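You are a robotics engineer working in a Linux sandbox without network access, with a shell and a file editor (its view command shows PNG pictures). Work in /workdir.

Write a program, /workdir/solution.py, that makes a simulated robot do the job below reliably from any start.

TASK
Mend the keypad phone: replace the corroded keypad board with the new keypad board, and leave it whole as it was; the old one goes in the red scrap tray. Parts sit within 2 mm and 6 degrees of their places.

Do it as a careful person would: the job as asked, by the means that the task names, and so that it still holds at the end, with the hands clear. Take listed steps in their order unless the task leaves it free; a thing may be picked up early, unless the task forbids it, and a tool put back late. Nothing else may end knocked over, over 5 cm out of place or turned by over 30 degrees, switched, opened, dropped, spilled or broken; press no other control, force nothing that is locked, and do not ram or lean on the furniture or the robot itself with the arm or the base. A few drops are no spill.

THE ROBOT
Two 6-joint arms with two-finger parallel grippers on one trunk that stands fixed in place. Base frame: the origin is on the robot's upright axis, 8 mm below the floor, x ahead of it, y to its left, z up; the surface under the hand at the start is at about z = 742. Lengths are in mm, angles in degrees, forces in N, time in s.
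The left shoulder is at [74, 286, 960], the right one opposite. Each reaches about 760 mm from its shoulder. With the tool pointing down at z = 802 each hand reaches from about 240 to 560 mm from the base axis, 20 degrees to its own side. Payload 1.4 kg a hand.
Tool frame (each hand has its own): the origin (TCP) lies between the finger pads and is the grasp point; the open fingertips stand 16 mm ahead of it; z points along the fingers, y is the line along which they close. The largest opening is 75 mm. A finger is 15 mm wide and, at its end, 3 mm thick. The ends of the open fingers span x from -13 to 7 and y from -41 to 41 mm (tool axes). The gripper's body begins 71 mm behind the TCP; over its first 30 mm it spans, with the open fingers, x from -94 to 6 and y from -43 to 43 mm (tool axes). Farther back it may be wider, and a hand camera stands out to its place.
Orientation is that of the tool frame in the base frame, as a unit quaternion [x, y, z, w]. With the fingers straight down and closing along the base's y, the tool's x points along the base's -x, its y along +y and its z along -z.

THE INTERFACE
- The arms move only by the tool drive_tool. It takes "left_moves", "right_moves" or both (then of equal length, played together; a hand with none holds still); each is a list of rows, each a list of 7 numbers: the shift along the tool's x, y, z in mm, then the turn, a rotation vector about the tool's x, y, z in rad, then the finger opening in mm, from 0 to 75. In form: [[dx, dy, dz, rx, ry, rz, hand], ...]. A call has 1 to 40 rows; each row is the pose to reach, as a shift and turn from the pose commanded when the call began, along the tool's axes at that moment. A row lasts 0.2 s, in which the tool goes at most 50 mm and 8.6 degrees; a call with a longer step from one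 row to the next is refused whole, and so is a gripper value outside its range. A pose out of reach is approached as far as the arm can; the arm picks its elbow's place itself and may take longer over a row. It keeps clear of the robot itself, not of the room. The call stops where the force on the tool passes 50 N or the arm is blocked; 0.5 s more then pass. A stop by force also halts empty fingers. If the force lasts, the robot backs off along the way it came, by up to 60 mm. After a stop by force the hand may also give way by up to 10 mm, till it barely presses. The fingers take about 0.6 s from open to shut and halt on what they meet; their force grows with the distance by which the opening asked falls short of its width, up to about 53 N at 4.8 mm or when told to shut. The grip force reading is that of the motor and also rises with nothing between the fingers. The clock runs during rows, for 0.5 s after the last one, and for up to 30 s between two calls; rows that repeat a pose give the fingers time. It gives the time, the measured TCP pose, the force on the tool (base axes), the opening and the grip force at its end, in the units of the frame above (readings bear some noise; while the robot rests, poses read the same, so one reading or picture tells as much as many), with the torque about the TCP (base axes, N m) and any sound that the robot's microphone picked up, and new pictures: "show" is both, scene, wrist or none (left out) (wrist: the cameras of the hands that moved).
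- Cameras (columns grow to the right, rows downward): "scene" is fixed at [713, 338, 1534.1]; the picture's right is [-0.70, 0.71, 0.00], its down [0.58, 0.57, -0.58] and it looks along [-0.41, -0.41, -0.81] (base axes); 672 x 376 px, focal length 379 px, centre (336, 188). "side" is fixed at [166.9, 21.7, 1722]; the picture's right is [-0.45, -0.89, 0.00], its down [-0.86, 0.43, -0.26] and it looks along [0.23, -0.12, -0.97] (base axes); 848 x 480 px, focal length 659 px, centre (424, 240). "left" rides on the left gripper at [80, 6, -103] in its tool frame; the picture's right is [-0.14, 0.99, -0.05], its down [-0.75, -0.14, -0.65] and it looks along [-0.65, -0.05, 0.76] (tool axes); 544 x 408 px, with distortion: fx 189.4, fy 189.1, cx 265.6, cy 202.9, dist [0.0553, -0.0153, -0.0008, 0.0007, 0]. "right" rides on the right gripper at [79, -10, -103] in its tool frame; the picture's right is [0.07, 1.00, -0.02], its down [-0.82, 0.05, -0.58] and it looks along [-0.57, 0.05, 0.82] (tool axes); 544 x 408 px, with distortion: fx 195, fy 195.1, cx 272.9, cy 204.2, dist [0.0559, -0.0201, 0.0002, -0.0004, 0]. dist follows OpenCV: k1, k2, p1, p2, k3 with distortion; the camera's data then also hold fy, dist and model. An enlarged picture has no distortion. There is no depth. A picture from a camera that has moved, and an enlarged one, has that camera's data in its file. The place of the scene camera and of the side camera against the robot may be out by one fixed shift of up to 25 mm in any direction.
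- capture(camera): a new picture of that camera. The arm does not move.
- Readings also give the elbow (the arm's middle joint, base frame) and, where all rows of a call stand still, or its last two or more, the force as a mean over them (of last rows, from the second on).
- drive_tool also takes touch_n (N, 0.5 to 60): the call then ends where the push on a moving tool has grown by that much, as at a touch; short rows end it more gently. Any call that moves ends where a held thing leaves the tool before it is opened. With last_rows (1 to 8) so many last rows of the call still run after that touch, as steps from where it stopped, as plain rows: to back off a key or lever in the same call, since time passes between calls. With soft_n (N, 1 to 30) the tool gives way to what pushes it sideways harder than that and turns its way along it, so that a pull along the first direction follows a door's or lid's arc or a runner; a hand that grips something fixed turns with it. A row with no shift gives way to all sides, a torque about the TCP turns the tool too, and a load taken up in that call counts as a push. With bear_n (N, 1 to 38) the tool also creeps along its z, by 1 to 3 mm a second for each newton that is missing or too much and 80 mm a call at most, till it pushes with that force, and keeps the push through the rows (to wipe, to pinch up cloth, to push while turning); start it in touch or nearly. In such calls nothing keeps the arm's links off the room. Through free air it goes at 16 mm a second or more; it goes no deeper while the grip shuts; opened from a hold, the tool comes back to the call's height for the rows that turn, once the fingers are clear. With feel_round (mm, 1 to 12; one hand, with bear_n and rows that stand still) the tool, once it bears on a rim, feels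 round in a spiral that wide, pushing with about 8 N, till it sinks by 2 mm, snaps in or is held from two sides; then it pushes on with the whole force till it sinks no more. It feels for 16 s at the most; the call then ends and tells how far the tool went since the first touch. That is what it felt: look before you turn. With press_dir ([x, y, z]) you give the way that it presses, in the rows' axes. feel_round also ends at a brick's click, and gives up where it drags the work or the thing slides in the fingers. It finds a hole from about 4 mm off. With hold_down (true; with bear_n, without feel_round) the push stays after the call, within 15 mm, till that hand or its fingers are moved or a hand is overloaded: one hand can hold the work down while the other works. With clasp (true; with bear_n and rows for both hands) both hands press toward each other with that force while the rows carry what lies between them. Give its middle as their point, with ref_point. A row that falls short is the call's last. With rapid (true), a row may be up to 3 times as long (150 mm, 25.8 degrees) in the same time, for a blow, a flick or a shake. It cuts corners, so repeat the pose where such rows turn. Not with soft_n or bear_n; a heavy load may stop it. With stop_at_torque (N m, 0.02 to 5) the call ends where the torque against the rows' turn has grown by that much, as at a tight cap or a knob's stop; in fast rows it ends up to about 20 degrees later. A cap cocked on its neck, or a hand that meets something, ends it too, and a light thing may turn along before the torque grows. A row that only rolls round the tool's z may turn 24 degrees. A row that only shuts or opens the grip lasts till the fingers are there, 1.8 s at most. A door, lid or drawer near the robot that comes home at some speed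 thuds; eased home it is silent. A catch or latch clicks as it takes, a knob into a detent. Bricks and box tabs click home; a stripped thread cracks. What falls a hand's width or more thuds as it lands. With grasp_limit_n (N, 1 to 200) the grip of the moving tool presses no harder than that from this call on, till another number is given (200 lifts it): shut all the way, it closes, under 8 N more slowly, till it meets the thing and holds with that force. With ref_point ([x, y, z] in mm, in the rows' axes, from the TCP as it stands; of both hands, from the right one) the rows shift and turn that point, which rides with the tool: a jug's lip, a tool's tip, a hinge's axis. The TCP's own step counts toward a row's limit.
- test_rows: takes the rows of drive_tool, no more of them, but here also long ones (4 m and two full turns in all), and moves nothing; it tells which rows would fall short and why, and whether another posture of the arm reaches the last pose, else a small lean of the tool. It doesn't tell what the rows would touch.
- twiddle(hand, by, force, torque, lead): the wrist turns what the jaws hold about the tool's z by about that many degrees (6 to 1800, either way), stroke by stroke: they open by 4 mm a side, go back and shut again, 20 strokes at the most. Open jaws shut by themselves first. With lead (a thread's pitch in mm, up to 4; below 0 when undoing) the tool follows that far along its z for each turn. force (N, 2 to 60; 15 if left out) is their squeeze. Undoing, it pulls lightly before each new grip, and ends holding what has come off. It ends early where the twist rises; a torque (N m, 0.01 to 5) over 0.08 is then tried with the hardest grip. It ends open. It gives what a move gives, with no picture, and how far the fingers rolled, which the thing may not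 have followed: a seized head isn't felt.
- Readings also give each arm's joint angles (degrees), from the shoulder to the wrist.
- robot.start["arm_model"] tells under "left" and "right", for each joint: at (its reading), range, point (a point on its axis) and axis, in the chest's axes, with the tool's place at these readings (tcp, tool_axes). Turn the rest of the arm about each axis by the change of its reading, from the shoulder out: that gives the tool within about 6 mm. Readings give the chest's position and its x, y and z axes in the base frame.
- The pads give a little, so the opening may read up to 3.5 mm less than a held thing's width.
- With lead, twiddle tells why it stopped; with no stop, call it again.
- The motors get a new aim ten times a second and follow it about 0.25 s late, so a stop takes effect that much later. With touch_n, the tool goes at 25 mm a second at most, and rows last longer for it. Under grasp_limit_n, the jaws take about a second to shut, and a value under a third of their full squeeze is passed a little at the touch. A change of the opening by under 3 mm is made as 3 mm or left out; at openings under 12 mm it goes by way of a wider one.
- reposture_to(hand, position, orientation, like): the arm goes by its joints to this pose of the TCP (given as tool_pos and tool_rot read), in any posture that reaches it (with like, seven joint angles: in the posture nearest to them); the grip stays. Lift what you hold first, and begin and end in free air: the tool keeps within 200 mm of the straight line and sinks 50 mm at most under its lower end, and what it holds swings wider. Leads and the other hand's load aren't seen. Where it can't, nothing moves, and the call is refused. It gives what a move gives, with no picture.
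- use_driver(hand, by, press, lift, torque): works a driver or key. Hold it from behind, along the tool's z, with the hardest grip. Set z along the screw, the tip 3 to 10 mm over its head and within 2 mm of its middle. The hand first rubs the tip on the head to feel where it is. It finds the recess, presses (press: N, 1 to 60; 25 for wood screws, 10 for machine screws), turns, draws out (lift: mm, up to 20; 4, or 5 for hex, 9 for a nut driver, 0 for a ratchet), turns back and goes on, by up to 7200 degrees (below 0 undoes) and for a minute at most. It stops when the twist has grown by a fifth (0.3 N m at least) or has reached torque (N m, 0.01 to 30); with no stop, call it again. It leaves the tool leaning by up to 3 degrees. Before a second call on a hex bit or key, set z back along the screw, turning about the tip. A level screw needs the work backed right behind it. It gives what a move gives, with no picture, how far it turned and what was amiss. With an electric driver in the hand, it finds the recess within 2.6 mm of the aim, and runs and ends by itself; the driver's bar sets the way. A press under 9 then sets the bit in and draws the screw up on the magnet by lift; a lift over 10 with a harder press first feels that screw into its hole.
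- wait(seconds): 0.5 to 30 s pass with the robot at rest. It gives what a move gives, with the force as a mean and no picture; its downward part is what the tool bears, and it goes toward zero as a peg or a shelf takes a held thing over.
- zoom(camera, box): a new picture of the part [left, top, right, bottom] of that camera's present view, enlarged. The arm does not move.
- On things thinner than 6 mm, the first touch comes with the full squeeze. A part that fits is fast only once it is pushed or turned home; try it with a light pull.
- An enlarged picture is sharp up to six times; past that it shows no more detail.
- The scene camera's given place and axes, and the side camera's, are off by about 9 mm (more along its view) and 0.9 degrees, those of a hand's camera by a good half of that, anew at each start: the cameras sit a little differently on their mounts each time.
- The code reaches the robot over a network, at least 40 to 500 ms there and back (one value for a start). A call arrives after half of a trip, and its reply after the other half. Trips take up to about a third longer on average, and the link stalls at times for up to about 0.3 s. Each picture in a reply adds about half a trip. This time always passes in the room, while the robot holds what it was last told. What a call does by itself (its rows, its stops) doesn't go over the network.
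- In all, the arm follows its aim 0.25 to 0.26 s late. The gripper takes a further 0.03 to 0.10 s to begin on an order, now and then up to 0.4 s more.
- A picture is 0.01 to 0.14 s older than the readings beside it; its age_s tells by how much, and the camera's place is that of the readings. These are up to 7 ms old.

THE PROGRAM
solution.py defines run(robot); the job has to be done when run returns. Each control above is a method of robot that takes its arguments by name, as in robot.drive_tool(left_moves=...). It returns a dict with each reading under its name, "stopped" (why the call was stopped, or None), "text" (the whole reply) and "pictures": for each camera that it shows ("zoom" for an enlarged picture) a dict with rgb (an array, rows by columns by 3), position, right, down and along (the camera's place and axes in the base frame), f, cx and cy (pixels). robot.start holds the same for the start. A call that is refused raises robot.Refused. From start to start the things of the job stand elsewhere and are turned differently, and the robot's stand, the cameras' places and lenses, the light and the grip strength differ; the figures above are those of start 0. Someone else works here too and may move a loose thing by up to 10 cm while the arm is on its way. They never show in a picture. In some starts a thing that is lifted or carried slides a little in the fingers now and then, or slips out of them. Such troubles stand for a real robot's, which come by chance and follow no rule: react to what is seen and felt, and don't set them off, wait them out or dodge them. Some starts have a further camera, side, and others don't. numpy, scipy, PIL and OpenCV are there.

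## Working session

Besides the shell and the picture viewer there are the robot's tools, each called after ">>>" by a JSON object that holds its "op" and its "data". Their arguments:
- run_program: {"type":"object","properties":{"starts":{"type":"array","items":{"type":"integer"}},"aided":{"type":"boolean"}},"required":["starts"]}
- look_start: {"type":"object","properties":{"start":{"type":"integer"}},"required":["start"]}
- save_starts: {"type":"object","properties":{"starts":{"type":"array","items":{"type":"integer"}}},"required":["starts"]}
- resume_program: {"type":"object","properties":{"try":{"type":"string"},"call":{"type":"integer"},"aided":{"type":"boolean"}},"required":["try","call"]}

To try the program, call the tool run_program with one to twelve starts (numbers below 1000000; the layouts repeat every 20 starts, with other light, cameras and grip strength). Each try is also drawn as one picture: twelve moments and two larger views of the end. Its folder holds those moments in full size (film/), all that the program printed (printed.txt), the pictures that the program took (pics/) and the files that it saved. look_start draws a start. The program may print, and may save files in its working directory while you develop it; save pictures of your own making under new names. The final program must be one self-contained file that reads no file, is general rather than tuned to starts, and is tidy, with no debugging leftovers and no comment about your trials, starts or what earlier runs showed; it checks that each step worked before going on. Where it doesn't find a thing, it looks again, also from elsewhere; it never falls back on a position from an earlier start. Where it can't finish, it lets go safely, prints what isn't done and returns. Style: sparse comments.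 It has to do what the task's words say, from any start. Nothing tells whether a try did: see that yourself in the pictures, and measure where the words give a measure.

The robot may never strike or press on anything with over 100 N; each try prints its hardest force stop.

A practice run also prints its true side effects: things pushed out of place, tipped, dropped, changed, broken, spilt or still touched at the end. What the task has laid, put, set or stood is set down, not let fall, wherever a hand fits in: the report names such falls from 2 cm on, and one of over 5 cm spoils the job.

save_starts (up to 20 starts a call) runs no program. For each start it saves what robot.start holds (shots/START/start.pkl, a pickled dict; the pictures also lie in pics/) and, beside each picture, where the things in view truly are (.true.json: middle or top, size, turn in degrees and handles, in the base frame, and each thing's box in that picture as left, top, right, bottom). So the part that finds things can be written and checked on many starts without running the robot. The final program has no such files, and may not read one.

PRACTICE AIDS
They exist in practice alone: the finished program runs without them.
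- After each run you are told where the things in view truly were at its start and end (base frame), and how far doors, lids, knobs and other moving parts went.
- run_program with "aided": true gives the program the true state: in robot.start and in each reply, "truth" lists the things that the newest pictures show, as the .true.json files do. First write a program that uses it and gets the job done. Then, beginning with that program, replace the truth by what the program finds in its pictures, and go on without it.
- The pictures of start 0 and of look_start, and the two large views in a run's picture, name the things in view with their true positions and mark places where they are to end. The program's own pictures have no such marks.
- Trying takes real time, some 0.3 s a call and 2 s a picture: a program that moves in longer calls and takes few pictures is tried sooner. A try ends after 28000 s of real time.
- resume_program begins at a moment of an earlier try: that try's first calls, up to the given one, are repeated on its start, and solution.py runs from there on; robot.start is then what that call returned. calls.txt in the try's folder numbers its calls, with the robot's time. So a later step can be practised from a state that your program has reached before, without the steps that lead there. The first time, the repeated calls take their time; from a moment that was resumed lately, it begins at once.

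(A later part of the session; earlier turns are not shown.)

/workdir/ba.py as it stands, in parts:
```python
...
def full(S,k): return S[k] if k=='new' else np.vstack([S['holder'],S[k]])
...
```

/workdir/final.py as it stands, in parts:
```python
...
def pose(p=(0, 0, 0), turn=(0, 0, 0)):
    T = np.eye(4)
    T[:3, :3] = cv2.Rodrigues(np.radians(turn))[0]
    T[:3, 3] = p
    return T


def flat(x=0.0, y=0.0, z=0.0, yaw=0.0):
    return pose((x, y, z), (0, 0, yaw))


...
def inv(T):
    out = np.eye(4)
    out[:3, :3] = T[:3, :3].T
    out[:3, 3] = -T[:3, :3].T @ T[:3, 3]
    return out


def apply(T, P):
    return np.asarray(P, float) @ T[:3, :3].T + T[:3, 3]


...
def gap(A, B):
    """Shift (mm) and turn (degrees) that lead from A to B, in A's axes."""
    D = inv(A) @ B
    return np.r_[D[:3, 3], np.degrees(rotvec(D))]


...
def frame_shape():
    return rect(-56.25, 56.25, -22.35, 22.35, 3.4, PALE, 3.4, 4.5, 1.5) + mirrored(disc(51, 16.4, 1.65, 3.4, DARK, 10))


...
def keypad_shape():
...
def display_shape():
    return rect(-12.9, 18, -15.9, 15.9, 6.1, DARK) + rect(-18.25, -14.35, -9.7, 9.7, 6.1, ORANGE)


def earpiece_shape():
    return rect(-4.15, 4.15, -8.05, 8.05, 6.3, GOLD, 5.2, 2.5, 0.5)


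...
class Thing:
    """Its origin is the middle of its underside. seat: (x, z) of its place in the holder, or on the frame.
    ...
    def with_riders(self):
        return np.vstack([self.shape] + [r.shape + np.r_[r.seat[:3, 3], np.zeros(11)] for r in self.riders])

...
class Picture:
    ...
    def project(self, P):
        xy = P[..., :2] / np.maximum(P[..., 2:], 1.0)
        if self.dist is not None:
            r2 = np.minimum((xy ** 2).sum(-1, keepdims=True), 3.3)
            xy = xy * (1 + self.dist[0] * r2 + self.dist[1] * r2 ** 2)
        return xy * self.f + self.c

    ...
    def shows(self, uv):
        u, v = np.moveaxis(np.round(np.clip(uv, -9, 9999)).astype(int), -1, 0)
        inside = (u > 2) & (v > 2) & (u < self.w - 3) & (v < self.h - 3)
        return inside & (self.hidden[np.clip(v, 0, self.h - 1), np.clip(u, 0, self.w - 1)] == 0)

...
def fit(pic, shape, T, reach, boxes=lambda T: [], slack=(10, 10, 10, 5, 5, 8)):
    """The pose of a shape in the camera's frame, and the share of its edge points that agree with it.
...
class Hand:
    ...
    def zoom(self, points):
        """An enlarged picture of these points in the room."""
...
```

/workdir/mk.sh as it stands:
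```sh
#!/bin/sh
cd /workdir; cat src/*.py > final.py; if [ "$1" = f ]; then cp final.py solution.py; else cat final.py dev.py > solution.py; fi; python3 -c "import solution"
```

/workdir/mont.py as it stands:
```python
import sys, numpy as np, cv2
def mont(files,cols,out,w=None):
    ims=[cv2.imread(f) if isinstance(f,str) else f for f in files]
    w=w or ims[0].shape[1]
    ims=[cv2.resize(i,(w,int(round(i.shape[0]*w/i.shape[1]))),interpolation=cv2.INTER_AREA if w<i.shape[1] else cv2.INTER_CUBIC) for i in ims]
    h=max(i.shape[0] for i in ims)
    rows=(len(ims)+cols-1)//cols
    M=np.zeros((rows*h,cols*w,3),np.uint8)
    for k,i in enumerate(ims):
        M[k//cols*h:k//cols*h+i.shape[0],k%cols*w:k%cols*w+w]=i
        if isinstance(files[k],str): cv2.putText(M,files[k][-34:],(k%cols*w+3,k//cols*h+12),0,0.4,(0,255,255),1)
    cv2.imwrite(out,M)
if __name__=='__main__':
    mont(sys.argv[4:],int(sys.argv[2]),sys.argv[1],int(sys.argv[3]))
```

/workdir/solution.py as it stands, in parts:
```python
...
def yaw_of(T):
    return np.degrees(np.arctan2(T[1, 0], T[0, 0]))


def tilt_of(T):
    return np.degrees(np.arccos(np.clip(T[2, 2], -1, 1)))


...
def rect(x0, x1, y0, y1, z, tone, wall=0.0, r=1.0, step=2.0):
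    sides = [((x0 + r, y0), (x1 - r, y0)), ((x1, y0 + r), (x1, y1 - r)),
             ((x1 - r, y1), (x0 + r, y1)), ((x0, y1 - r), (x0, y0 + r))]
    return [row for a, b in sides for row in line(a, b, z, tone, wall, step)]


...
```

View /tmp/m92.jpg

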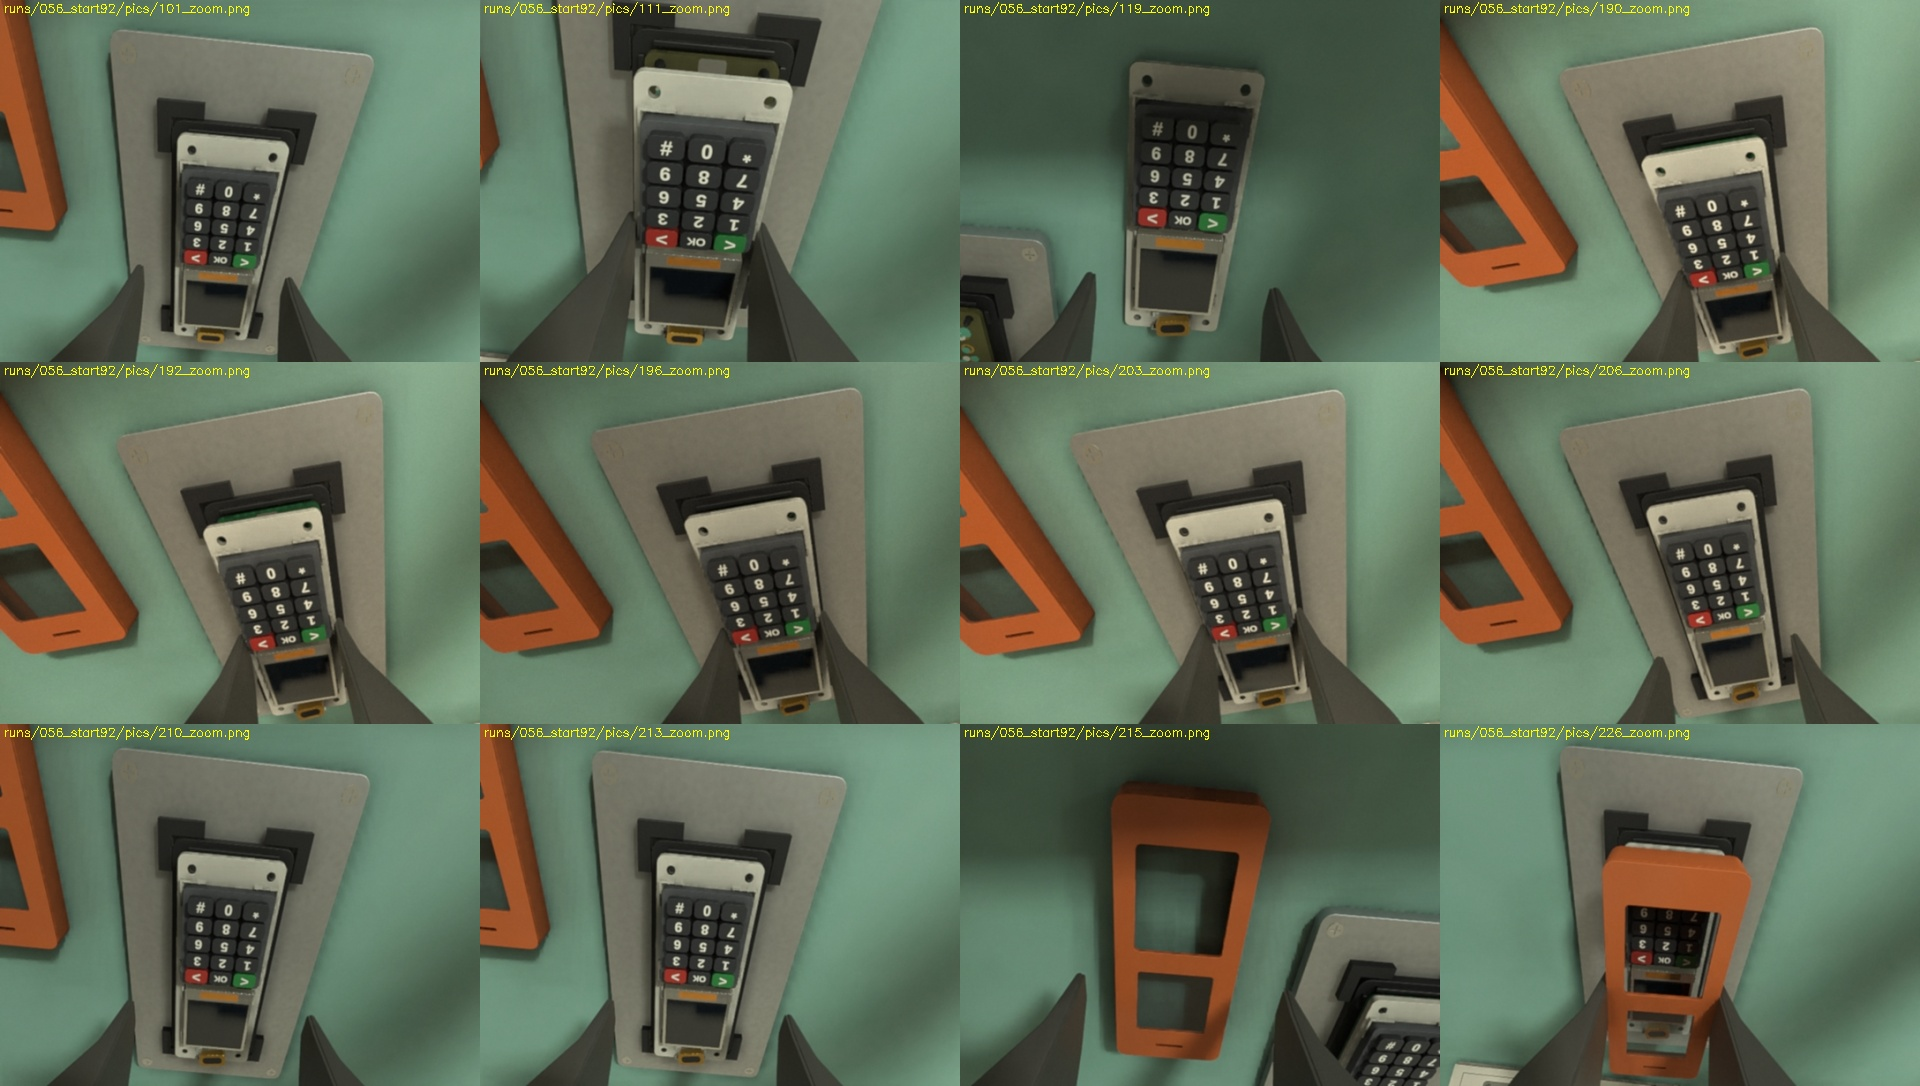

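```bash
cd /workdir && cat > ear.py <<'E'
"""Offline: rectify the frame's earpiece end in a run's zoom pictures and measure the earpiece against the frame."""
import sys, glob, json, numpy as np, cv2
import final as S
from mont import mont
np.set_printoptions(precision=1, suppress=True, linewidth=170)
kp=S.Thing("keypad", S.keypad_shape(), (44, 38.5, 6.5), S.DARK, (-23, 3.4))
dp=S.Thing("display", S.display_shape(), (39, 35, 6), S.DARK, (22.4, 3.4))
ep=S.Thing("earpiece", S.earpiece_shape(), (8, 16, 6), S.GOLD, (50.1, 3.4))
fr=S.Thing("frame", S.frame_shape(), (112, 44, 3.4), S.GREY, (0, 12.3), riders=[kp,dp,ep])
def load(f):
    d=json.load(open(f[:-4]+'.json')); d['rgb']=cv2.imread(f)[...,::-1]
    return S.Picture(d)
def keys(pic):
    a=pic.smooth+5; R,G,B=a[...,0],a[...,1],a[...,2]
    out=[]
    for m in ((G>1.5*R)&(G>1.25*B),(R>2.4*G)&(R>2.4*B)):
        n,l,st,c=cv2.connectedComponentsWithStats(cv2.morphologyEx(m.astype('u1'),cv2.MORPH_CLOSE,np.ones((5,5),'u1')))
        out.append([c[i] for i in range(1,n) if 120<st[i,4]<3000])
    return [(g,r) for g in out[0] for r in out[1] if 35<np.linalg.norm(g-r)<130]
def frame_pose(pic):
    best=(0,None)
    for g,r in keys(pic):
        rays=[pic.pose[:3,:3]@np.r_[(p-pic.c)/pic.f,1] for p in (g,r)]
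        rays=[v/-v[2] for v in rays]
        h=23.2/np.linalg.norm(rays[0]-rays[1]); P=[pic.pose[:3,3]+h*v for v in rays]
        y=P[0]-P[1]; yaw=np.degrees(np.arctan2(y[1],y[0]))-90
        T=S.inv(pic.pose)@S.flat(*(P[0]+P[1])/2,yaw)@S.flat(7,0,-13.1)
        for reach in (8,4):
            T,q=S.fit(pic,fr.with_riders(),T,reach)
        T,q=S.fit(pic,fr.shape,T,0,lambda T:[(T@r.seat,r.lo,r.hi) for r in fr.riders])
        if q>best[0]: best=(q,T)
    return best
def rectified(pic,T,z=9.7,k=9):
    X,Y=np.meshgrid(np.arange(36,64,1/k),np.arange(-16,16,1/k),indexing='ij')
    im=cv2.remap(pic.rgb,pic.project(S.apply(T,np.stack([X,Y,X*0+z],-1))).astype('f'),None,cv2.INTER_CUBIC)[...,::-1].copy()
    im=np.clip(im*(235/np.percentile(im,98)),0,255).astype('u1')
    cv2.rectangle(im,(int((16-8.05)*k),int((50.1-4.15-36)*k)),(int((16+8.05)*k),int((50.1+4.15-36)*k)),(255,255,0),1)
    return im
if __name__=='__main__':
    ims=[]
    for f in sorted(glob.glob(sys.argv[1]+'/pics/*zoom.png')):
        pic=load(f); q,T=frame_pose(pic)
        if q<0.55: continue
        E,qe=S.fit(pic,ep.shape,T@ep.seat,4)
        print(f[-12:],'%.2f %.2f'%(q,qe),S.gap(T@ep.seat,E))
        im=rectified(pic,T); cv2.putText(im,f[-12:-9],(3,14),0,.5,(0,0,255),1); ims.append(im)
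    mont(ims,6,'/tmp/ear.jpg')
E
python ear.py runs/056_start92
```

```text
098_zoom.png 0.95 0.00 [0. 0. 0. 0. 0. 0.]
101_zoom.png 0.90 0.89 [ 6.1  0.3 -5.5 -0.1  1.8  0.2]
103_zoom.png 0.86 0.74 [ 9.6  0.7 -7.3 -0.1  3.9 -0.7]
111_zoom.png 0.84 0.94 [ 7.6  0.5 -5.7  0.3  8.6  0.5]
113_zoom.png 0.73 0.94 [ 7.2  0.6 -5.5  0.3  9.1  0.3]
119_zoom.png 0.67 0.78 [ 3.9  0.6 -2.9 -1.8 -0.9  6.2]
181_zoom.png 0.84 0.50 [-4.6  0.2  5.6 -2.  -2.3  0.7]
183_zoom.png 0.90 0.69 [ 2.2  0.6 -0.3 -2.4 -2.3  0.3]
187_zoom.png 0.85 0.88 [ 3.3  0.5 -1.2 -1.5 -1.4  1.2]
190_zoom.png 0.71 0.75 [ 3.3  0.4 -1.  -2.1 -1.6  0.6]
192_zoom.png 0.72 0.50 [ 3.1  0.5 -1.  -1.1 -0.9  0.2]
194_zoom.png 0.72 0.93 [ 3.4  0.3 -1.2 -2.  -1.8  0.2]
196_zoom.png 0.72 0.88 [ 3.8  0.4 -1.6 -1.5 -1.1 -0.3]
198_zoom.png 0.72 0.81 [ 3.9  0.3 -1.6 -1.8 -1.4  0.4]
201_zoom.png 0.72 0.94 [ 3.5  0.4 -1.1 -2.1 -1.8  0.5]
203_zoom.png 0.71 0.50 [ 1.9  0.9  0.1 -1.3 -1.1  0.9]
206_zoom.png 0.95 0.75 [ 5.1 -0.5 -5.4 -1.1  1.2  1.9]
210_zoom.png 0.97 0.94 [ 4.5  0.7 -4.9 -0.5  1.   1.7]
211_zoom.png 0.95 0.94 [ 4.6  0.8 -5.  -0.8  1.3  0.8]
212_zoom.png 0.95 0.94 [ 4.5  0.8 -5.  -0.7  1.6  0.9]
213_zoom.png 0.95 0.94 [ 4.4  0.8 -4.9 -0.8  1.5  0.7]/workdir/ear.py:36: RuntimeWarning: divide by zero encountered in scalar divide
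  im=np.clip(im*(235/np.percentile(im,98)),0,255).astype('u1')
/workdir/ear.py:36: RuntimeWarning: invalid value encountered in multiply
  im=np.clip(im*(235/np.percentile(im,98)),0,255).astype('u1')
/workdir/ear.py:36: RuntimeWarning: invalid value encountered in cast
  im=np.clip(im*(235/np.percentile(im,98)),0,255).astype('u1')
```

View /tmp/ear.jpg

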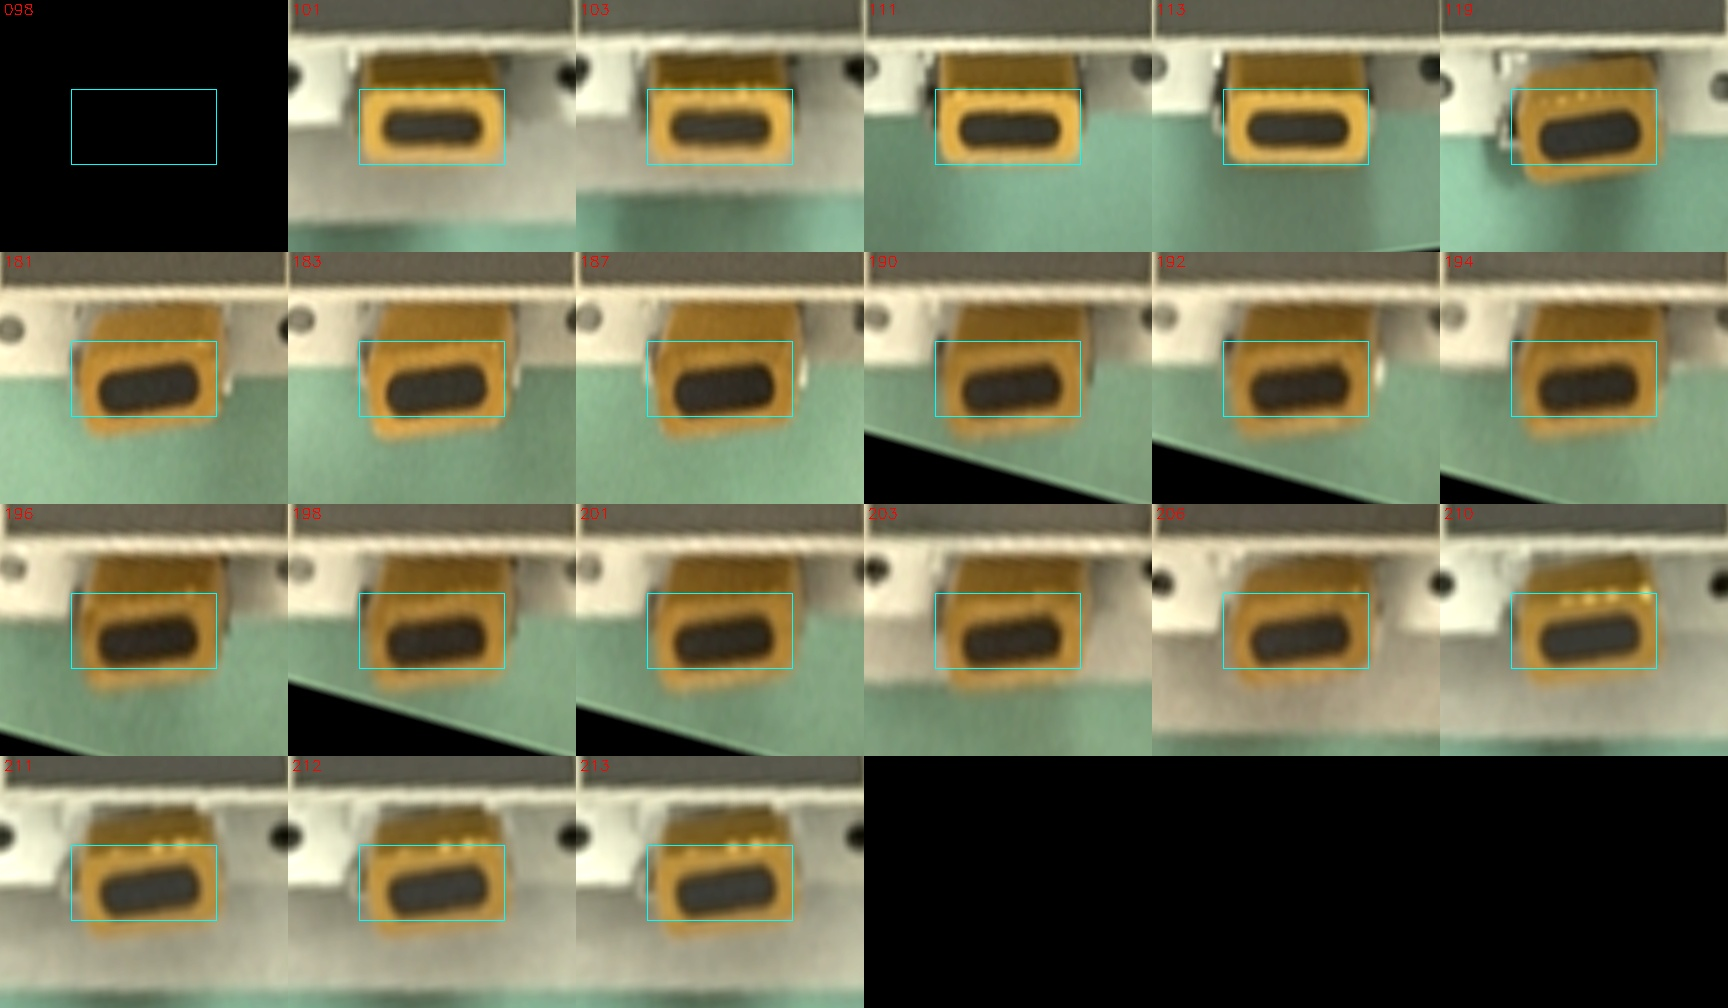

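```bash
cd /workdir && cat > ear2.py <<'E'
import sys, glob, numpy as np, cv2, warnings
from multiprocessing import Pool
from ear import *
warnings.simplefilter('ignore')
def grille(pic,T,k=9):
    X,Y=np.meshgrid(np.arange(45.8,58,1/k),np.arange(-9,9,1/k),indexing='ij')
    im=cv2.remap(pic.smooth,pic.project(S.apply(T,np.stack([X,Y,X*0+9.7],-1))).astype('f'),None,cv2.INTER_CUBIC)
    R=im[...,0]; c=R[int(4.5*k)-6:int(4.5*k)+6,9*k-20:9*k+20].min()
    gold=np.median(R[(im[...,0]>1.7*im[...,2])]) 
    n,l,st,cc=cv2.connectedComponentsWithStats((R<c+0.3*(gold-c)).astype('u1'))
    if n<2: return np.full(4,np.nan)
    i=1+st[1:,4].argmax(); P=np.c_[X[l==i],Y[l==i]]; m=P.mean(0); v=np.linalg.eigh(np.cov(P.T))[1][:,1]; v*=np.sign(v[1])
    return np.r_[m-(50.1,0),np.degrees(np.arctan2(-v[0],v[1])),len(P)/k/k]
def one(d):
    out=[]
    for f in sorted(glob.glob(d+'/pics/*zoom.png'))[18:]:
        pic=load(f)
        try: q,T=frame_pose(pic)
        except Exception: continue
        if q<0.6 or not pic.shows(pic.project(S.apply(T,[(56,0,9.7)]))).all(): continue
        out.append((f[-12:-9],q,grille(pic,T),rectified(pic,T),T))
    return out
if __name__=='__main__':
    ds=sorted(sum((glob.glob(f'runs/{a}_*') for a in sys.argv[1:]),[]))
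    with Pool(4) as p: res=p.map(one,ds)
    import pickle; pickle.dump(dict(zip(ds,res)),open('/tmp/ear2.pkl','wb'))
    ims=[]
    for d,o in zip(ds,res):
        if not o: print(d,'none'); continue
        print(d[5:],'first',o[0][0],o[0][2],'last',o[-1][0],o[-1][2],'yaws',np.array([x[2][2] for x in o]).round())
        im=o[-1][3].copy(); cv2.putText(im,d[9:]+' '+o[-1][0],(3,14),0,.5,(0,0,255),1); ims.append(im)
    mont(ims,5,'/tmp/ear.jpg')
E
nproc; time timeout 550 python ear2.py 055 056
```

```text
2
runs/055_start80 none
055_start81 first 205 [ 6.3  1.3  1.6 41.8] last 229 [ 0.1 -0.3 -0.5 27.7] yaws [ 2.  7. -0. -1.]
055_start82 first 095 [-0.  -0.1  0.7 26.8] last 212 [ 0.   0.3 -0.2 28.1] yaws [ 1.  0. -0. -1. -0. -1.  0. -0. -0. -1.  0.  0.  0.  0.  0.  0. -0.]
055_start83 first 098 [ 0.  -0.  -0.3 25.6] last 213 [ 6.3  0.  -1.5 28.9] yaws [-0.  0.  0.  0. -0.  0.  0. -1. -1. -2.]
055_start84 first 101 [ 0.2  0.3 -0.3 28.2] last 235 [-0.   0.4  0.4 35.6] yaws [-0.  0. -0. -1.  1.  3.  1.  0.  1.  2.  0.  1.  1.  1.  1.  1.  1.  0.]
055_start85 first 107 [-0.3 -0.1 -0.1 33.3] last 223 [-0.2 -0.3  0.1 33.6] yaws [-0. -0.  0.  0. -9.  0.  1.  3.  0. -0. -0. -0. -0. -0.  0.  0.  0.  0.  0.]
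055_start86 first 101 [ 0.1 -0.   0.3 26. ] last 254 [  2.5   1.9  23.8 164.9] yaws [ 0. -1. -0.  0. -0. -0.  0. -0.  0.  5.  5.  0. -0. -0. -0.  1.  1.  0. -0. 24.]
055_start87 first 097 [ 0.2  0.  -0.2 34.3] last 229 [ 0.3  0.3 -0.4 34.7] yaws [-0. -0. -0. -0. -0.  0. -0.  0. -0.  0. -0. -0. -0. -0.]
055_start88 first 102 [ 0.1  0.1 -0.4 35.4] last 216 [ 0.1 -0.  -0.3 36.7] yaws [-0. -0. -0. -0. -0. -0. -0. -0. -0.  0. -0. -0. -0. -0.]
055_start89 first 107 [ 0.3  0.1 -0.2 36.4] last 204 [ 0.4  0.3  0.2 36.8] yaws [-0. -0.  0. -0.  0.  0.  1.  0. -0.  5.  0. -0. -0.  0. -0. -0.  0.  0.  0.]
056_start90 first 108 [-0.  -0.1 -0.1 27.9] last 245 [-0.1  0.2 -0.  28.7] yaws [-0. -3. -2. -0. -0. -0.  0. -2. -1. -1. -0. -0. -0. -0.]
056_start91 first 114 [ 0.1  0.1  0.8 29.8] last 239 [ 0.2  0.4 -0.7 29.8] yaws [ 1.  0. -0.  0.  0. -0.  4.  7. -0. -0.  0. -0. -1. -0. -1.]
056_start92 first 101 [ 0.1  0.  -0.3 28.1] last 213 [ 0.9  0.6  8.6 37.6] yaws [-0. -1. -0. -0.  8.  9.  7.  7.  8.  7.  6.  7.  7.  7.  8.  9.  8.  8.  8.  9.]
056_start93 first 101 [-0.   0.1 -0.  37.8] last 195 [ 0.  -0.4  0.1 38. ] yaws [-0. -0.  0. -0. -0.  0.  0.  1.  2. -0.  0. -0.  0. -0. -1. -0. -0. -0.  0.  0.  0.]
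056_start94 first 102 [ 0.1 -0.  -0.2 30.8] last 237 [ 0.  -0.3  0.1 30.7] yaws [-0. -0.  0.  0. -0.  0. -0. -0. -0. -0.  0.  0. -0. -0. -1. -0.  0.  0.  0.  0.]
056_start95 first 121 [-0.  -0.  -0.2 34.5] last 217 [ 0.5  0.   0.1 33.6] yaws [-0. -0.  0.]
056_start96 first 117 [ 0.  -0.1  0.6 34.1] last 250 [nan nan nan nan] yaws [ 1. -0.  0.  0.  0.  1. -2. -1. -2. -1. -2. -1. -0. -0.  0.  0.  0.  0. -0. -0. -0.  0. nan]
056_start97 first 090 [ 0.1  0.1 -0.1 39.1] last 230 [-0.  -0.3  0.4 33.7] yaws [-0. -1.  0.  0.  0.  1. -2.  1.  1.  1.  1.  1.  1.  0.  1.  1.  1.  1.  0.  0.  0.]
056_start98 first 119 [ 0.3  0.1 -0.  31.2] last 202 [-0.2 -0.1  0.  32.4] yaws [-0. -3.  0.  0.]
056_start99 first 110 [-0.  -0.   0.3 28.9] last 240 [-0.1 -0.3  0.  29.5] yaws [ 0.  0.  0. -0.  0.  0. -0. -0. -0. -1. -0.  0. -0. -0. -0. -0.  0.]
real	1m36.205s
user	3m1.036s
sys	0m8.084s
```

View /tmp/ear.jpg

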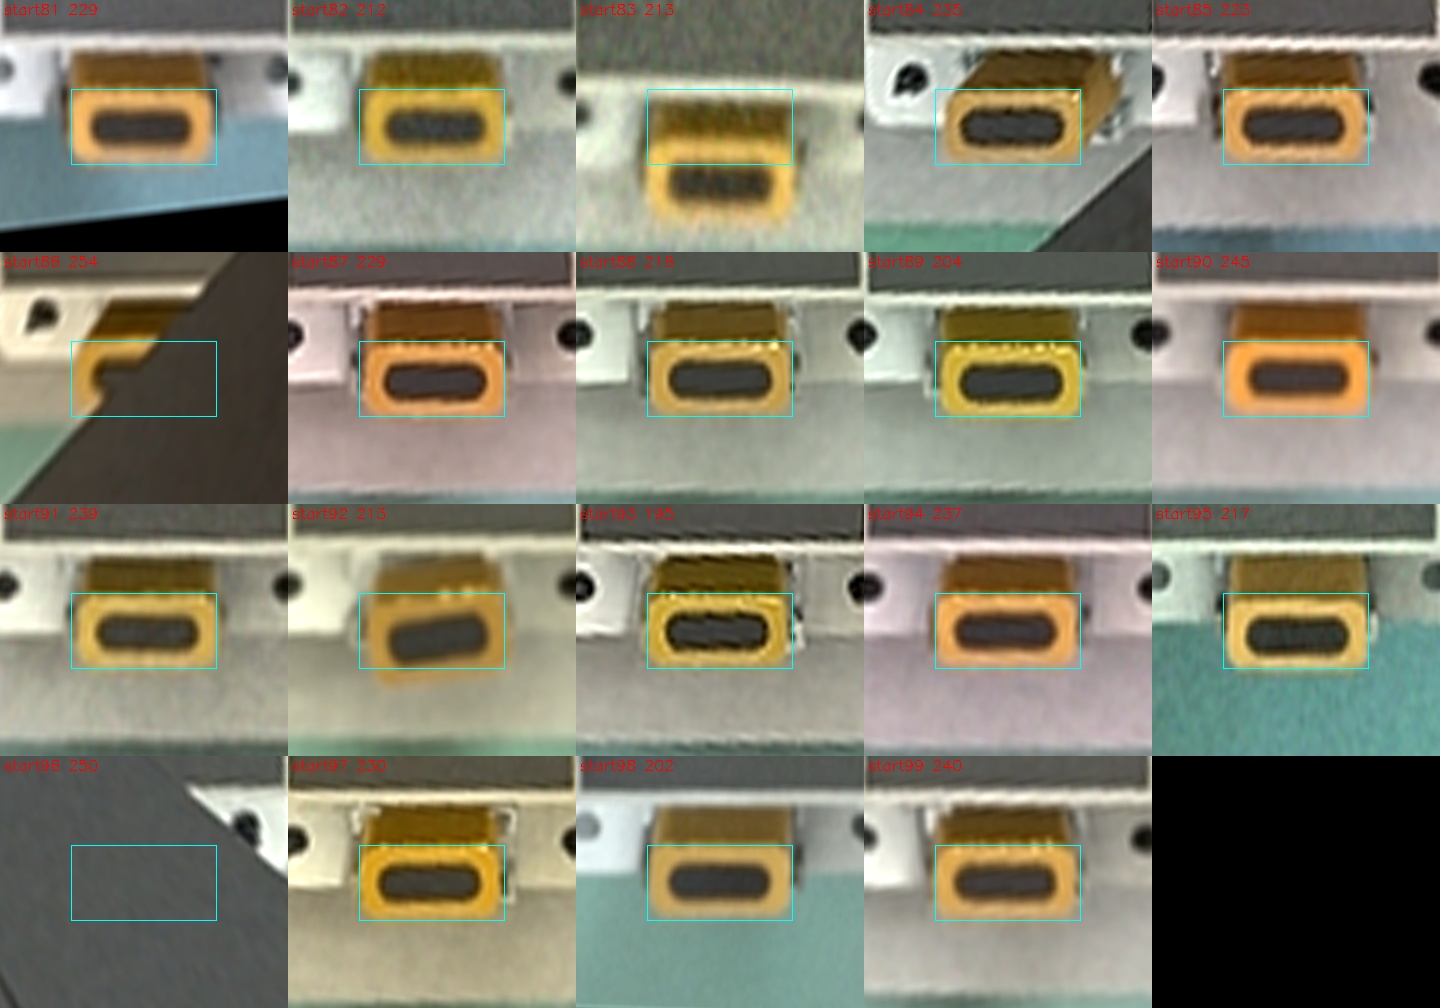

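```bash
cd /workdir
python - <<'E'
import glob
d='runs/056_start92'
z=sorted(glob.glob(d+'/pics/*zoom.png')); c=[l.split() for l in open(d+'/calls.txt')]
zc=[x for x in c if x[3]=='zoom']
for f,x in zip(z,zc):
    if 100<int(f[-12:-9])<126 or 200<int(f[-12:-9])<216: print(f[-12:],x)
E
sed -n 84,102p runs/056_start92/calls.txt; cat rider.py; cat drop4.py
```

```text
101_zoom.png ['78', '179.0', 's', 'zoom']
103_zoom.png ['80', '183.6', 's', 'zoom']
111_zoom.png ['86', '203.6', 's', 'zoom']
113_zoom.png ['88', '210.3', 's', 'zoom']
119_zoom.png ['93', '225.2', 's', 'zoom']
125_zoom.png ['98', '234.9', 's', 'zoom']
201_zoom.png ['164', '420.4', 's', 'zoom']
203_zoom.png ['166', '426.1', 's', 'zoom']
206_zoom.png ['169', '432.2', 's', 'zoom']
210_zoom.png ['172', '444.7', 's', 'zoom']
211_zoom.png ['173', '445.2', 's', 'zoom']
212_zoom.png ['174', '445.5', 's', 'zoom']
213_zoom.png ['175', '445.8', 's', 'zoom']
215_zoom.png ['177', '451.8', 's', 'zoom']
84 199.6 s drive_tool
85 203.5 s drive_tool
86 203.6 s zoom
87 210.2 s drive_tool
88 210.3 s zoom
89 215.0 s drive_tool
90 218.8 s drive_tool
91 220.1 s drive_tool
92 225.0 s drive_tool
93 225.2 s zoom
94 230.3 s drive_tool
95 233.2 s drive_tool
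96 234.4 s wait
97 234.6 s capture
98 234.9 s zoom
99 242.3 s drive_tool
100 242.5 s zoom
101 246.9 s drive_tool
102 247.1 s zoom

# ---- practice only: displace the small parts, then let check_riders put them back
_rng=np.random.default_rng()
def _scatter(s):
    s.check_riders()
    for r,table in ((s.keypad,False),(s.keypad,True),(s.display,True),(s.earpiece,True)):
        try:
            g=s.grasps(r,r.pose)[0]; s.pick(r,*g); h=g[0]
            if table: s.put_aside(h)
            else:
                goal=s.seat(r)@flat(_rng.uniform(-4,1.5)*(1 if r is s.keypad else -.6),_rng.choice([-1,1])*_rng.uniform(3,9),1.5,_rng.uniform(-7,7))
                s.travel(h,raised(goal,12)@inv(h.grip),settle=True); s.set_down(h,goal)
        except Trouble as t:
            print('Snag (harness)',t); s.empty_hands()
        print('DROP',r.name,_p(inv(s.seat(r))@r.pose),'t',round(_CLK[0]))
        s.attempt(s.check_riders)
        print('FOUND back',r.name,_p(inv(s.seat(r))@r.pose),'v%03d'%_N[0],'t',round(_CLK[0]))
def _mend(s):
    s.attempt(s.survey); s.attempt(s.take_off,s.cover); s.moves_left=14; _scatter(s); s.attempt(s.install,s.cover); s.attempt(s.press_cover); print('The phone ok'); [s.park(h) for h in s.hands]
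Repair.mend=_mend

# ---- practice only: let go of parts at random in mid-carry
_rng=np.random.default_rng(); _send=Hand.send; _left={}; _count={}
MEAN={'mid frame':260}
def _send2(s,poses,**k):
    p=s.held
    if p and p.name in MEAN and s.opening==0 and _count.get(p.name,0)<1 and not _pulling[0]:
        _left.setdefault(p.name,_rng.uniform(15,1.3*MEAN[p.name]))
        P=np.array([T[:3,3] for T in (s.aim,*poses)]); P[1:-1]=(P[:-2]+2*P[1:-1]+P[2:])/4
        d=np.linalg.norm(np.diff(P,axis=0),axis=1); d[d<4]=0; c=np.cumsum(d)
        if c[-1]>_left[p.name]:
            i=int(np.argmax(c>_left[p.name])); del _left[p.name]; _count[p.name]=_count.get(p.name,0)+1
            if i>30: _send(s,poses[:i-8]); poses=poses[i-8:]; i=8
            cut=poses[:i+3]
            rows=[[float(v) for v in (*D[:3,3],*rotvec(D),0 if j<i else min(75,s.width+8))] for j,D in enumerate(inv(s.aim)@T for T in cut)]
            s.note(s.robot.drive_tool(**{s.name+'_moves':rows})); s.aim=cut[-1]
            _send(s,[raised(s.aim,12)]); _send(s,[s.aim]*3); s.relax()
            print('DROP',p.name,_p(inv(_S[0].holder.pose)@cut[i]@s.grip),'t',round(_CLK[0]))
            raise Trouble('let go')
        _left[p.name]-=c[-1]
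    _send(s,poses,**k)
Hand.send=_send2
_pulling=[False]; _S=[None]
_wrap(Repair,'stance',before=lambda s:(_pulling.__setitem__(0,True),_S.__setitem__(0,s)))
_wrap(Repair,'lift',before=lambda s,h:_pulling.__setitem__(0,False))
_wrap(Repair,'search',after=lambda s,r,t: s.sightings and t is not s.tray and print('FOUND',t.name,_p(inv(s.holder.pose)@t.pose),'v%03d'%_N[0]))
```

```bash
cd /workdir && cp solution.py bak/solution055.py && cat > probe.py <<'E'
def run(robot):
    s=robot.start
    for h in ('left','right'):
        print(h,s[h+'_tool_pos'],s[h+'_tool_rot'],s[h+'_force'],s[h+'_gripper_width'])
    h='left' if abs(s['left_tool_pos'][1])<abs(s['right_tool_pos'][1]) else 'right'
    r=robot.zoom(camera=h,box=[136,60,408,264])
    for t in r.get('truth',[]):
        if any(k in str(t) for k in ('frame','earpiece','rubber','display')): print(t)
    robot.capture(camera=h)
E
cp probe.py solution.py
```

```text
(no output)
```

>>> {"op": "resume_program", "data": {"try": "056_start92", "call": 89, "aided": true}}

```text
start 92: the program ran to its end; ended at 216 s after 2 calls; force stops 0; side effects: kp frame is still touched; picture: runs/057_start92/film.png
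truly, at the start (base frame, mm): new keypad board middle [484.0, -292.0, 740.0], turned -101.0 degrees; grey rubber keypad middle [352.0, -21.0, 758.0], turned -96.0 degrees; small phone display middle [396.0, -25.0, 757.0], turned -96.0 degrees; black back shell middle [374.0, -23.0, 747.0], turned -96.0 degrees; orange front cover middle [374.0, -23.0, 753.0], turned -96.0 degrees; scrap top [431.0, 319.0, 734.0], turned -113.0 degrees; narrow board rest middle [486.0, -293.0, 734.0], turned -76.0 degrees; red scrap tray middle [431.0, 319.0, 742.0], turned -113.0 degrees; leaflet middle [613.0, -21.0, 858.0], turned -100.0 degrees
truly, at the end (base frame, mm): new keypad board middle [484.0, -292.0, 740.0], turned -101.0 degrees; white mid frame middle [293.0, 92.0, 736.0], turned -96.0 degrees; grey rubber keypad middle [270.0, 94.0, 741.0], turned -96.0 degrees; small phone display middle [315.0, 90.0, 739.0], turned -96.0 degrees; gold earpiece middle [342.0, 87.0, 740.0], turned -96.0 degrees; black back shell middle [374.0, -23.0, 747.0], turned -96.0 degrees; orange front cover middle [299.0, -123.0, 739.0], turned -96.0 degrees; corroded keypad board middle [375.0, -23.0, 748.0], turned -96.0 degrees; scrap top [431.0, 319.0, 734.0], turned -113.0 degrees; red scrap tray middle [431.0, 319.0, 742.0], turned -113.0 degrees; leaflet middle [613.0, -21.0, 858.0], turned -100.0 degrees; narrow board rest middle [486.0, -293.0, 734.0], turned -76.0 degrees
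left [254.0, 395.9, 913.8] [0.012, 1.0, -0.003, 0.005] [0.7, -0.9, -1.3] 75.0
right [291.2, 90.9, 748.3] [0.039, 0.999, 0.008, -0.012] [-0.9, -1.3, 0.7] 43.6
{'name': 'white mid frame', 'centre': [293.0, 92.0, 736.0], 'size': [44.0, 111.0, 6.0], 'yaw': -96.0, 'tilt': 1, 'foot_top_z': [732.0, 739.0]}
{'name': 'grey rubber keypad', 'centre': [270.0, 94.0, 741.0], 'size': [38.0, 44.0, 10.0], 'yaw': -96.0, 'tilt': 1, 'foot_top_z': [736.0, 746.0]}
{'name': 'small phone display', 'centre': [315.0, 90.0, 739.0], 'size': [35.0, 38.0, 6.0], 'yaw': -96.0, 'tilt': 1, 'foot_top_z': [736.0, 743.0]}
{'name': 'gold earpiece', 'centre': [342.0, 87.0, 740.0], 'size': [15.0, 8.0, 6.0], 'yaw': -96.0, 'tilt': 1, 'foot_top_z': [737.0, 743.0]}
```

>>> {"op": "resume_program", "data": {"try": "056_start92", "call": 90, "aided": true}}

```text
start 92: the program ran to its end; ended at 220 s after 2 calls; force stops 0; side effects: kp frame is still touched; picture: runs/058_start92/film.png
truly, at the start (base frame, mm): new keypad board middle [484.0, -292.0, 740.0], turned -101.0 degrees; grey rubber keypad middle [352.0, -21.0, 758.0], turned -96.0 degrees; small phone display middle [396.0, -25.0, 757.0], turned -96.0 degrees; black back shell middle [374.0, -23.0, 747.0], turned -96.0 degrees; orange front cover middle [374.0, -23.0, 753.0], turned -96.0 degrees; scrap top [431.0, 319.0, 734.0], turned -113.0 degrees; narrow board rest middle [486.0, -293.0, 734.0], turned -76.0 degrees; red scrap tray middle [431.0, 319.0, 742.0], turned -113.0 degrees; leaflet middle [613.0, -21.0, 858.0], turned -100.0 degrees
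truly, at the end (base frame, mm): new keypad board middle [484.0, -292.0, 740.0], turned -101.0 degrees; white mid frame middle [292.0, 91.0, 735.0], turned -96.0 degrees; grey rubber keypad middle [269.0, 94.0, 741.0], turned -96.0 degrees; small phone display middle [314.0, 89.0, 739.0], turned -96.0 degrees; gold earpiece middle [341.0, 86.0, 740.0], turned -96.0 degrees; black back shell middle [374.0, -23.0, 747.0], turned -96.0 degrees; orange front cover middle [299.0, -123.0, 739.0], turned -96.0 degrees; corroded keypad board middle [375.0, -23.0, 748.0], turned -96.0 degrees; scrap top [431.0, 319.0, 734.0], turned -113.0 degrees; red scrap tray middle [431.0, 319.0, 742.0], turned -113.0 degrees; coiled cable middle [413.0, 679.0, 901.0]; leaflet middle [613.0, -21.0, 858.0], turned -100.0 degrees; narrow board rest middle [486.0, -293.0, 734.0], turned -76.0 degrees
left [254.0, 395.9, 913.8] [0.012, 1.0, -0.003, 0.005] [0.7, -0.9, -1.3] 75.0
right [290.0, 90.7, 748.6] [0.039, 0.999, 0.007, -0.012] [0.8, 1.5, -1.1] 43.6
{'name': 'white mid frame', 'centre': [292.0, 91.0, 735.0], 'size': [44.0, 111.0, 6.0], 'yaw': -96.0, 'tilt': 1, 'foot_top_z': [732.0, 739.0]}
{'name': 'grey rubber keypad', 'centre': [269.0, 94.0, 741.0], 'size': [38.0, 44.0, 10.0], 'yaw': -96.0, 'tilt': 1, 'foot_top_z': [736.0, 746.0]}
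{'name': 'small phone display', 'centre': [314.0, 89.0, 739.0], 'size': [35.0, 38.0, 6.0], 'yaw': -96.0, 'tilt': 1, 'foot_top_z': [736.0, 743.0]}
{'name': 'gold earpiece', 'centre': [341.0, 86.0, 740.0], 'size': [15.0, 8.0, 6.0], 'yaw': -96.0, 'tilt': 1, 'foot_top_z': [736.0, 743.0]}
```

>>> {"op": "resume_program", "data": {"try": "056_start92", "call": 91, "aided": true}}

```text
start 92: the program ran to its end; ended at 221 s after 2 calls; force stops 0; side effects: the hand isn't clear of kp display; picture: runs/059_start92/film.png
truly, at the start (base frame, mm): new keypad board middle [484.0, -292.0, 740.0], turned -101.0 degrees; grey rubber keypad middle [352.0, -21.0, 758.0], turned -96.0 degrees; small phone display middle [396.0, -25.0, 757.0], turned -96.0 degrees; black back shell middle [374.0, -23.0, 747.0], turned -96.0 degrees; orange front cover middle [374.0, -23.0, 753.0], turned -96.0 degrees; scrap top [431.0, 319.0, 734.0], turned -113.0 degrees; narrow board rest middle [486.0, -293.0, 734.0], turned -76.0 degrees; red scrap tray middle [431.0, 319.0, 742.0], turned -113.0 degrees; leaflet middle [613.0, -21.0, 858.0], turned -100.0 degrees
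truly, at the end (base frame, mm): new keypad board middle [484.0, -292.0, 740.0], turned -101.0 degrees; white mid frame middle [292.0, 91.0, 733.0], turned -96.0 degrees; grey rubber keypad middle [269.0, 94.0, 739.0], turned -96.0 degrees; small phone display middle [313.0, 89.0, 737.0], turned -96.0 degrees; gold earpiece middle [342.0, 87.0, 738.0], turned -86.0 degrees; black back shell middle [374.0, -23.0, 747.0], turned -96.0 degrees; orange front cover middle [299.0, -123.0, 739.0], turned -96.0 degrees; corroded keypad board middle [375.0, -23.0, 748.0], turned -96.0 degrees; scrap top [431.0, 319.0, 734.0], turned -113.0 degrees; red scrap tray middle [431.0, 319.0, 742.0], turned -113.0 degrees; coiled cable middle [413.0, 679.0, 901.0]; leaflet middle [613.0, -21.0, 858.0], turned -100.0 degrees; narrow board rest middle [486.0, -293.0, 734.0], turned -76.0 degrees
left [254.0, 395.9, 913.8] [0.012, 1.0, -0.003, 0.005] [0.7, -0.9, -1.3] 75.0
right [290.2, 90.6, 748.5] [0.039, 0.999, 0.007, -0.012] [0.9, 1.8, -0.5] 55.5
{'name': 'white mid frame', 'centre': [292.0, 91.0, 733.0], 'size': [44.0, 111.0, 6.0], 'yaw': -96.0, 'tilt': 0, 'foot_top_z': [730.0, 736.0]}
{'name': 'grey rubber keypad', 'centre': [269.0, 94.0, 739.0], 'size': [38.0, 44.0, 10.0], 'yaw': -96.0, 'tilt': 0, 'foot_top_z': [734.0, 744.0]}
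{'name': 'small phone display', 'centre': [313.0, 89.0, 737.0], 'size': [35.0, 38.0, 6.0], 'yaw': -96.0, 'tilt': 0, 'foot_top_z': [734.0, 740.0]}
{'name': 'gold earpiece', 'centre': [342.0, 87.0, 738.0], 'size': [15.0, 8.0, 6.0], 'yaw': -86.0, 'tilt': 11, 'foot_top_z': [734.0, 742.0]}
```

```bash
cd /workdir && ./mk.sh f && md5sum solution.py; sed -n 376,394p solution.py; cat lp.py; cat > ear3.py <<'E'
import pickle, sys
from ear import *
res=pickle.load(open('/tmp/ear2.pkl','rb'))
def shp(step,hx=1.85,hy=5.55,x0=0.1):
    return np.array(S.rect(-4.15, 4.15, -8.05, 8.05, 6.3, S.GOLD, 5.2, 2.5, 0.5)+S.rect(x0-hx,x0+hx,-hy,hy,6.3,S.DARK,r=1.4,step=step))
V={'old':ep.shape,'g.5':shp(.5),'g.25':shp(.25),'g.1':shp(.1)}
R={k:{0:[],1:[]} for k in V}
for d,o in res.items():
    for n,q,g,im,T in o:
        if q<0.8 or not (abs(g[0])<1.5 and 20<g[3]<50): continue
        pic=load(f'{d}/pics/{n}_zoom.png')
        for k,sh in V.items():
            E,qe=S.fit(pic,sh,T@ep.seat,4)
            L=S.inv(T@ep.seat); E=L@E; ray=E[:3,3]-L[:3,3]; p=E[:3,3]-ray*E[2,3]/ray[2]
            R[k][int('92' in d and int(n)>115)].append([qe,p[0],p[1],S.yaw_of(E),E[2,3],S.tilt_of(E)])
np.set_printoptions(precision=2)
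for k in V:
    for c in (0,1):
        a=np.array(R[k][c]); print(k,'askew' if c else 'square',len(a),'mean',a.mean(0),'min',a.min(0),'max',a.max(0))
E
python ear3.py
```

```text
087353b8b8a13aa130b0482d60b181dd  solution.py
    per_mm = pic.f[0] / np.linalg.norm(T[:3, 3])
    s, contrast, _ = e.profile(np.ceil(2.2 * reach * per_mm))
    width = int(reach * per_mm / 6) * 2 + 1
    votes = cv2.blur(cv2.dilate(np.clip(contrast, 0, 0.3).astype(np.float32), np.ones((1, width), np.uint8)), (width, 1))
    eye = inv(T)[:3, 3]
    ways = np.array([[1, 0, 0, 0, 0, 0], [0, 1, 0, 0, 0, 0], [*eye / np.linalg.norm(eye), 0, 0, 0], [0, 0, 0, 0, 0, 0.7 * turning]])
    steps = grid(*[np.linspace(-reach, reach, n) for n in ((13, 13, 3, 7) if turning else (17, 17, 9, 1))]) @ ways
    k = np.clip(np.rint(2 * (steps @ e.jacobian(T).T - s[0])).astype(int), 0, len(s) - 1)
    score = votes[np.arange(len(e.P)), k].mean(1) - 0.002 * np.linalg.norm(steps, axis=1) / reach
    return nudged(T, steps[score.argmax()])


def fit(pic, shape, T, reach, boxes=lambda T: [], slack=(10, 10, 10, 5, 5, 8)):
    """The pose of a shape in the camera's frame, and the share of its edge points that agree with it.
    boxes gives, for a pose of the shape, what may stand in front of it."""
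    prior = T
    while reach > 1.5:
        T = coarse_fit(pic, shape, T, reach, boxes, slack[5] > 2)
        reach /= 2.2
import os; os.system('cat src/*.py > final.py')
from final import *
import pickle, glob
np.set_printoptions(precision=2,suppress=True,linewidth=200)
def load(f):
    d=pickle.load(open(f,'rb')); rgb=cv2.imdecode(d['rgb'],1); R=d['pose']
    pic=Picture(dict(rgb=rgb,f=d['f'][0],fy=d['f'][1],cx=d['c'][0]+.5,cy=d['c'][1]+.5,position=R[:3,3],right=R[:3,0],down=R[:3,1],along=R[:3,2]))
    pic.hidden=cv2.imdecode(d['hidden'],0); return pic,d['fits']
old square 194 mean [ 0.82  0.35 -0.05 -0.14 -4.99  3.11] min [  0.5   -0.84  -1.35  -1.61 -11.66   0.17] max [ 0.94  2.27  2.41  1.51  5.49 11.75]
old askew 8 mean [ 0.82  0.55  0.39  1.03 -2.64  2.02] min [ 0.5  -0.11 -0.58  0.31 -5.36  1.18] max [0.94 1.84 0.66 1.93 5.56 3.31]
g.5 square 194 mean [ 0.79  0.36 -0.05  0.06 -3.98  1.69] min [ 0.38 -0.8  -1.38 -1.42 -9.5   0.09] max [0.95 2.33 2.43 1.95 6.54 5.12]
g.5 askew 8 mean [ 0.71  0.64  0.44  2.16 -2.28  3.07] min [ 0.4  -0.07  0.1   1.77 -4.5   1.73] max [0.78 1.98 0.63 2.73 4.29 5.54]
g.25 square 194 mean [ 0.84  0.45 -0.05  0.11 -2.91  3.55] min [ 0.54 -0.8  -1.43 -1.42 -6.5   0.21] max [0.96 1.46 2.45 1.66 7.41 8.08]
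g.25 askew 8 mean [ 0.66  0.74  0.37  2.43 -2.11  4.19] min [ 0.5  -0.02  0.07  0.5  -3.95  1.99] max [0.78 2.3  0.55 3.71 4.   8.44]
g.1 square 194 mean [ 0.9   0.67 -0.04  0.22 -0.9   5.94] min [ 0.71 -0.2  -1.63 -1.85 -5.24  1.91] max [ 0.97  1.54  2.5   1.9  11.13  9.91]
g.1 askew 8 mean [0.83 1.68 0.38 4.98 3.09 9.3 ] min [ 0.65  1.17 -0.12  3.74  0.48  6.99] max [ 0.96  2.78  0.52  5.9   6.29 14.36]
```

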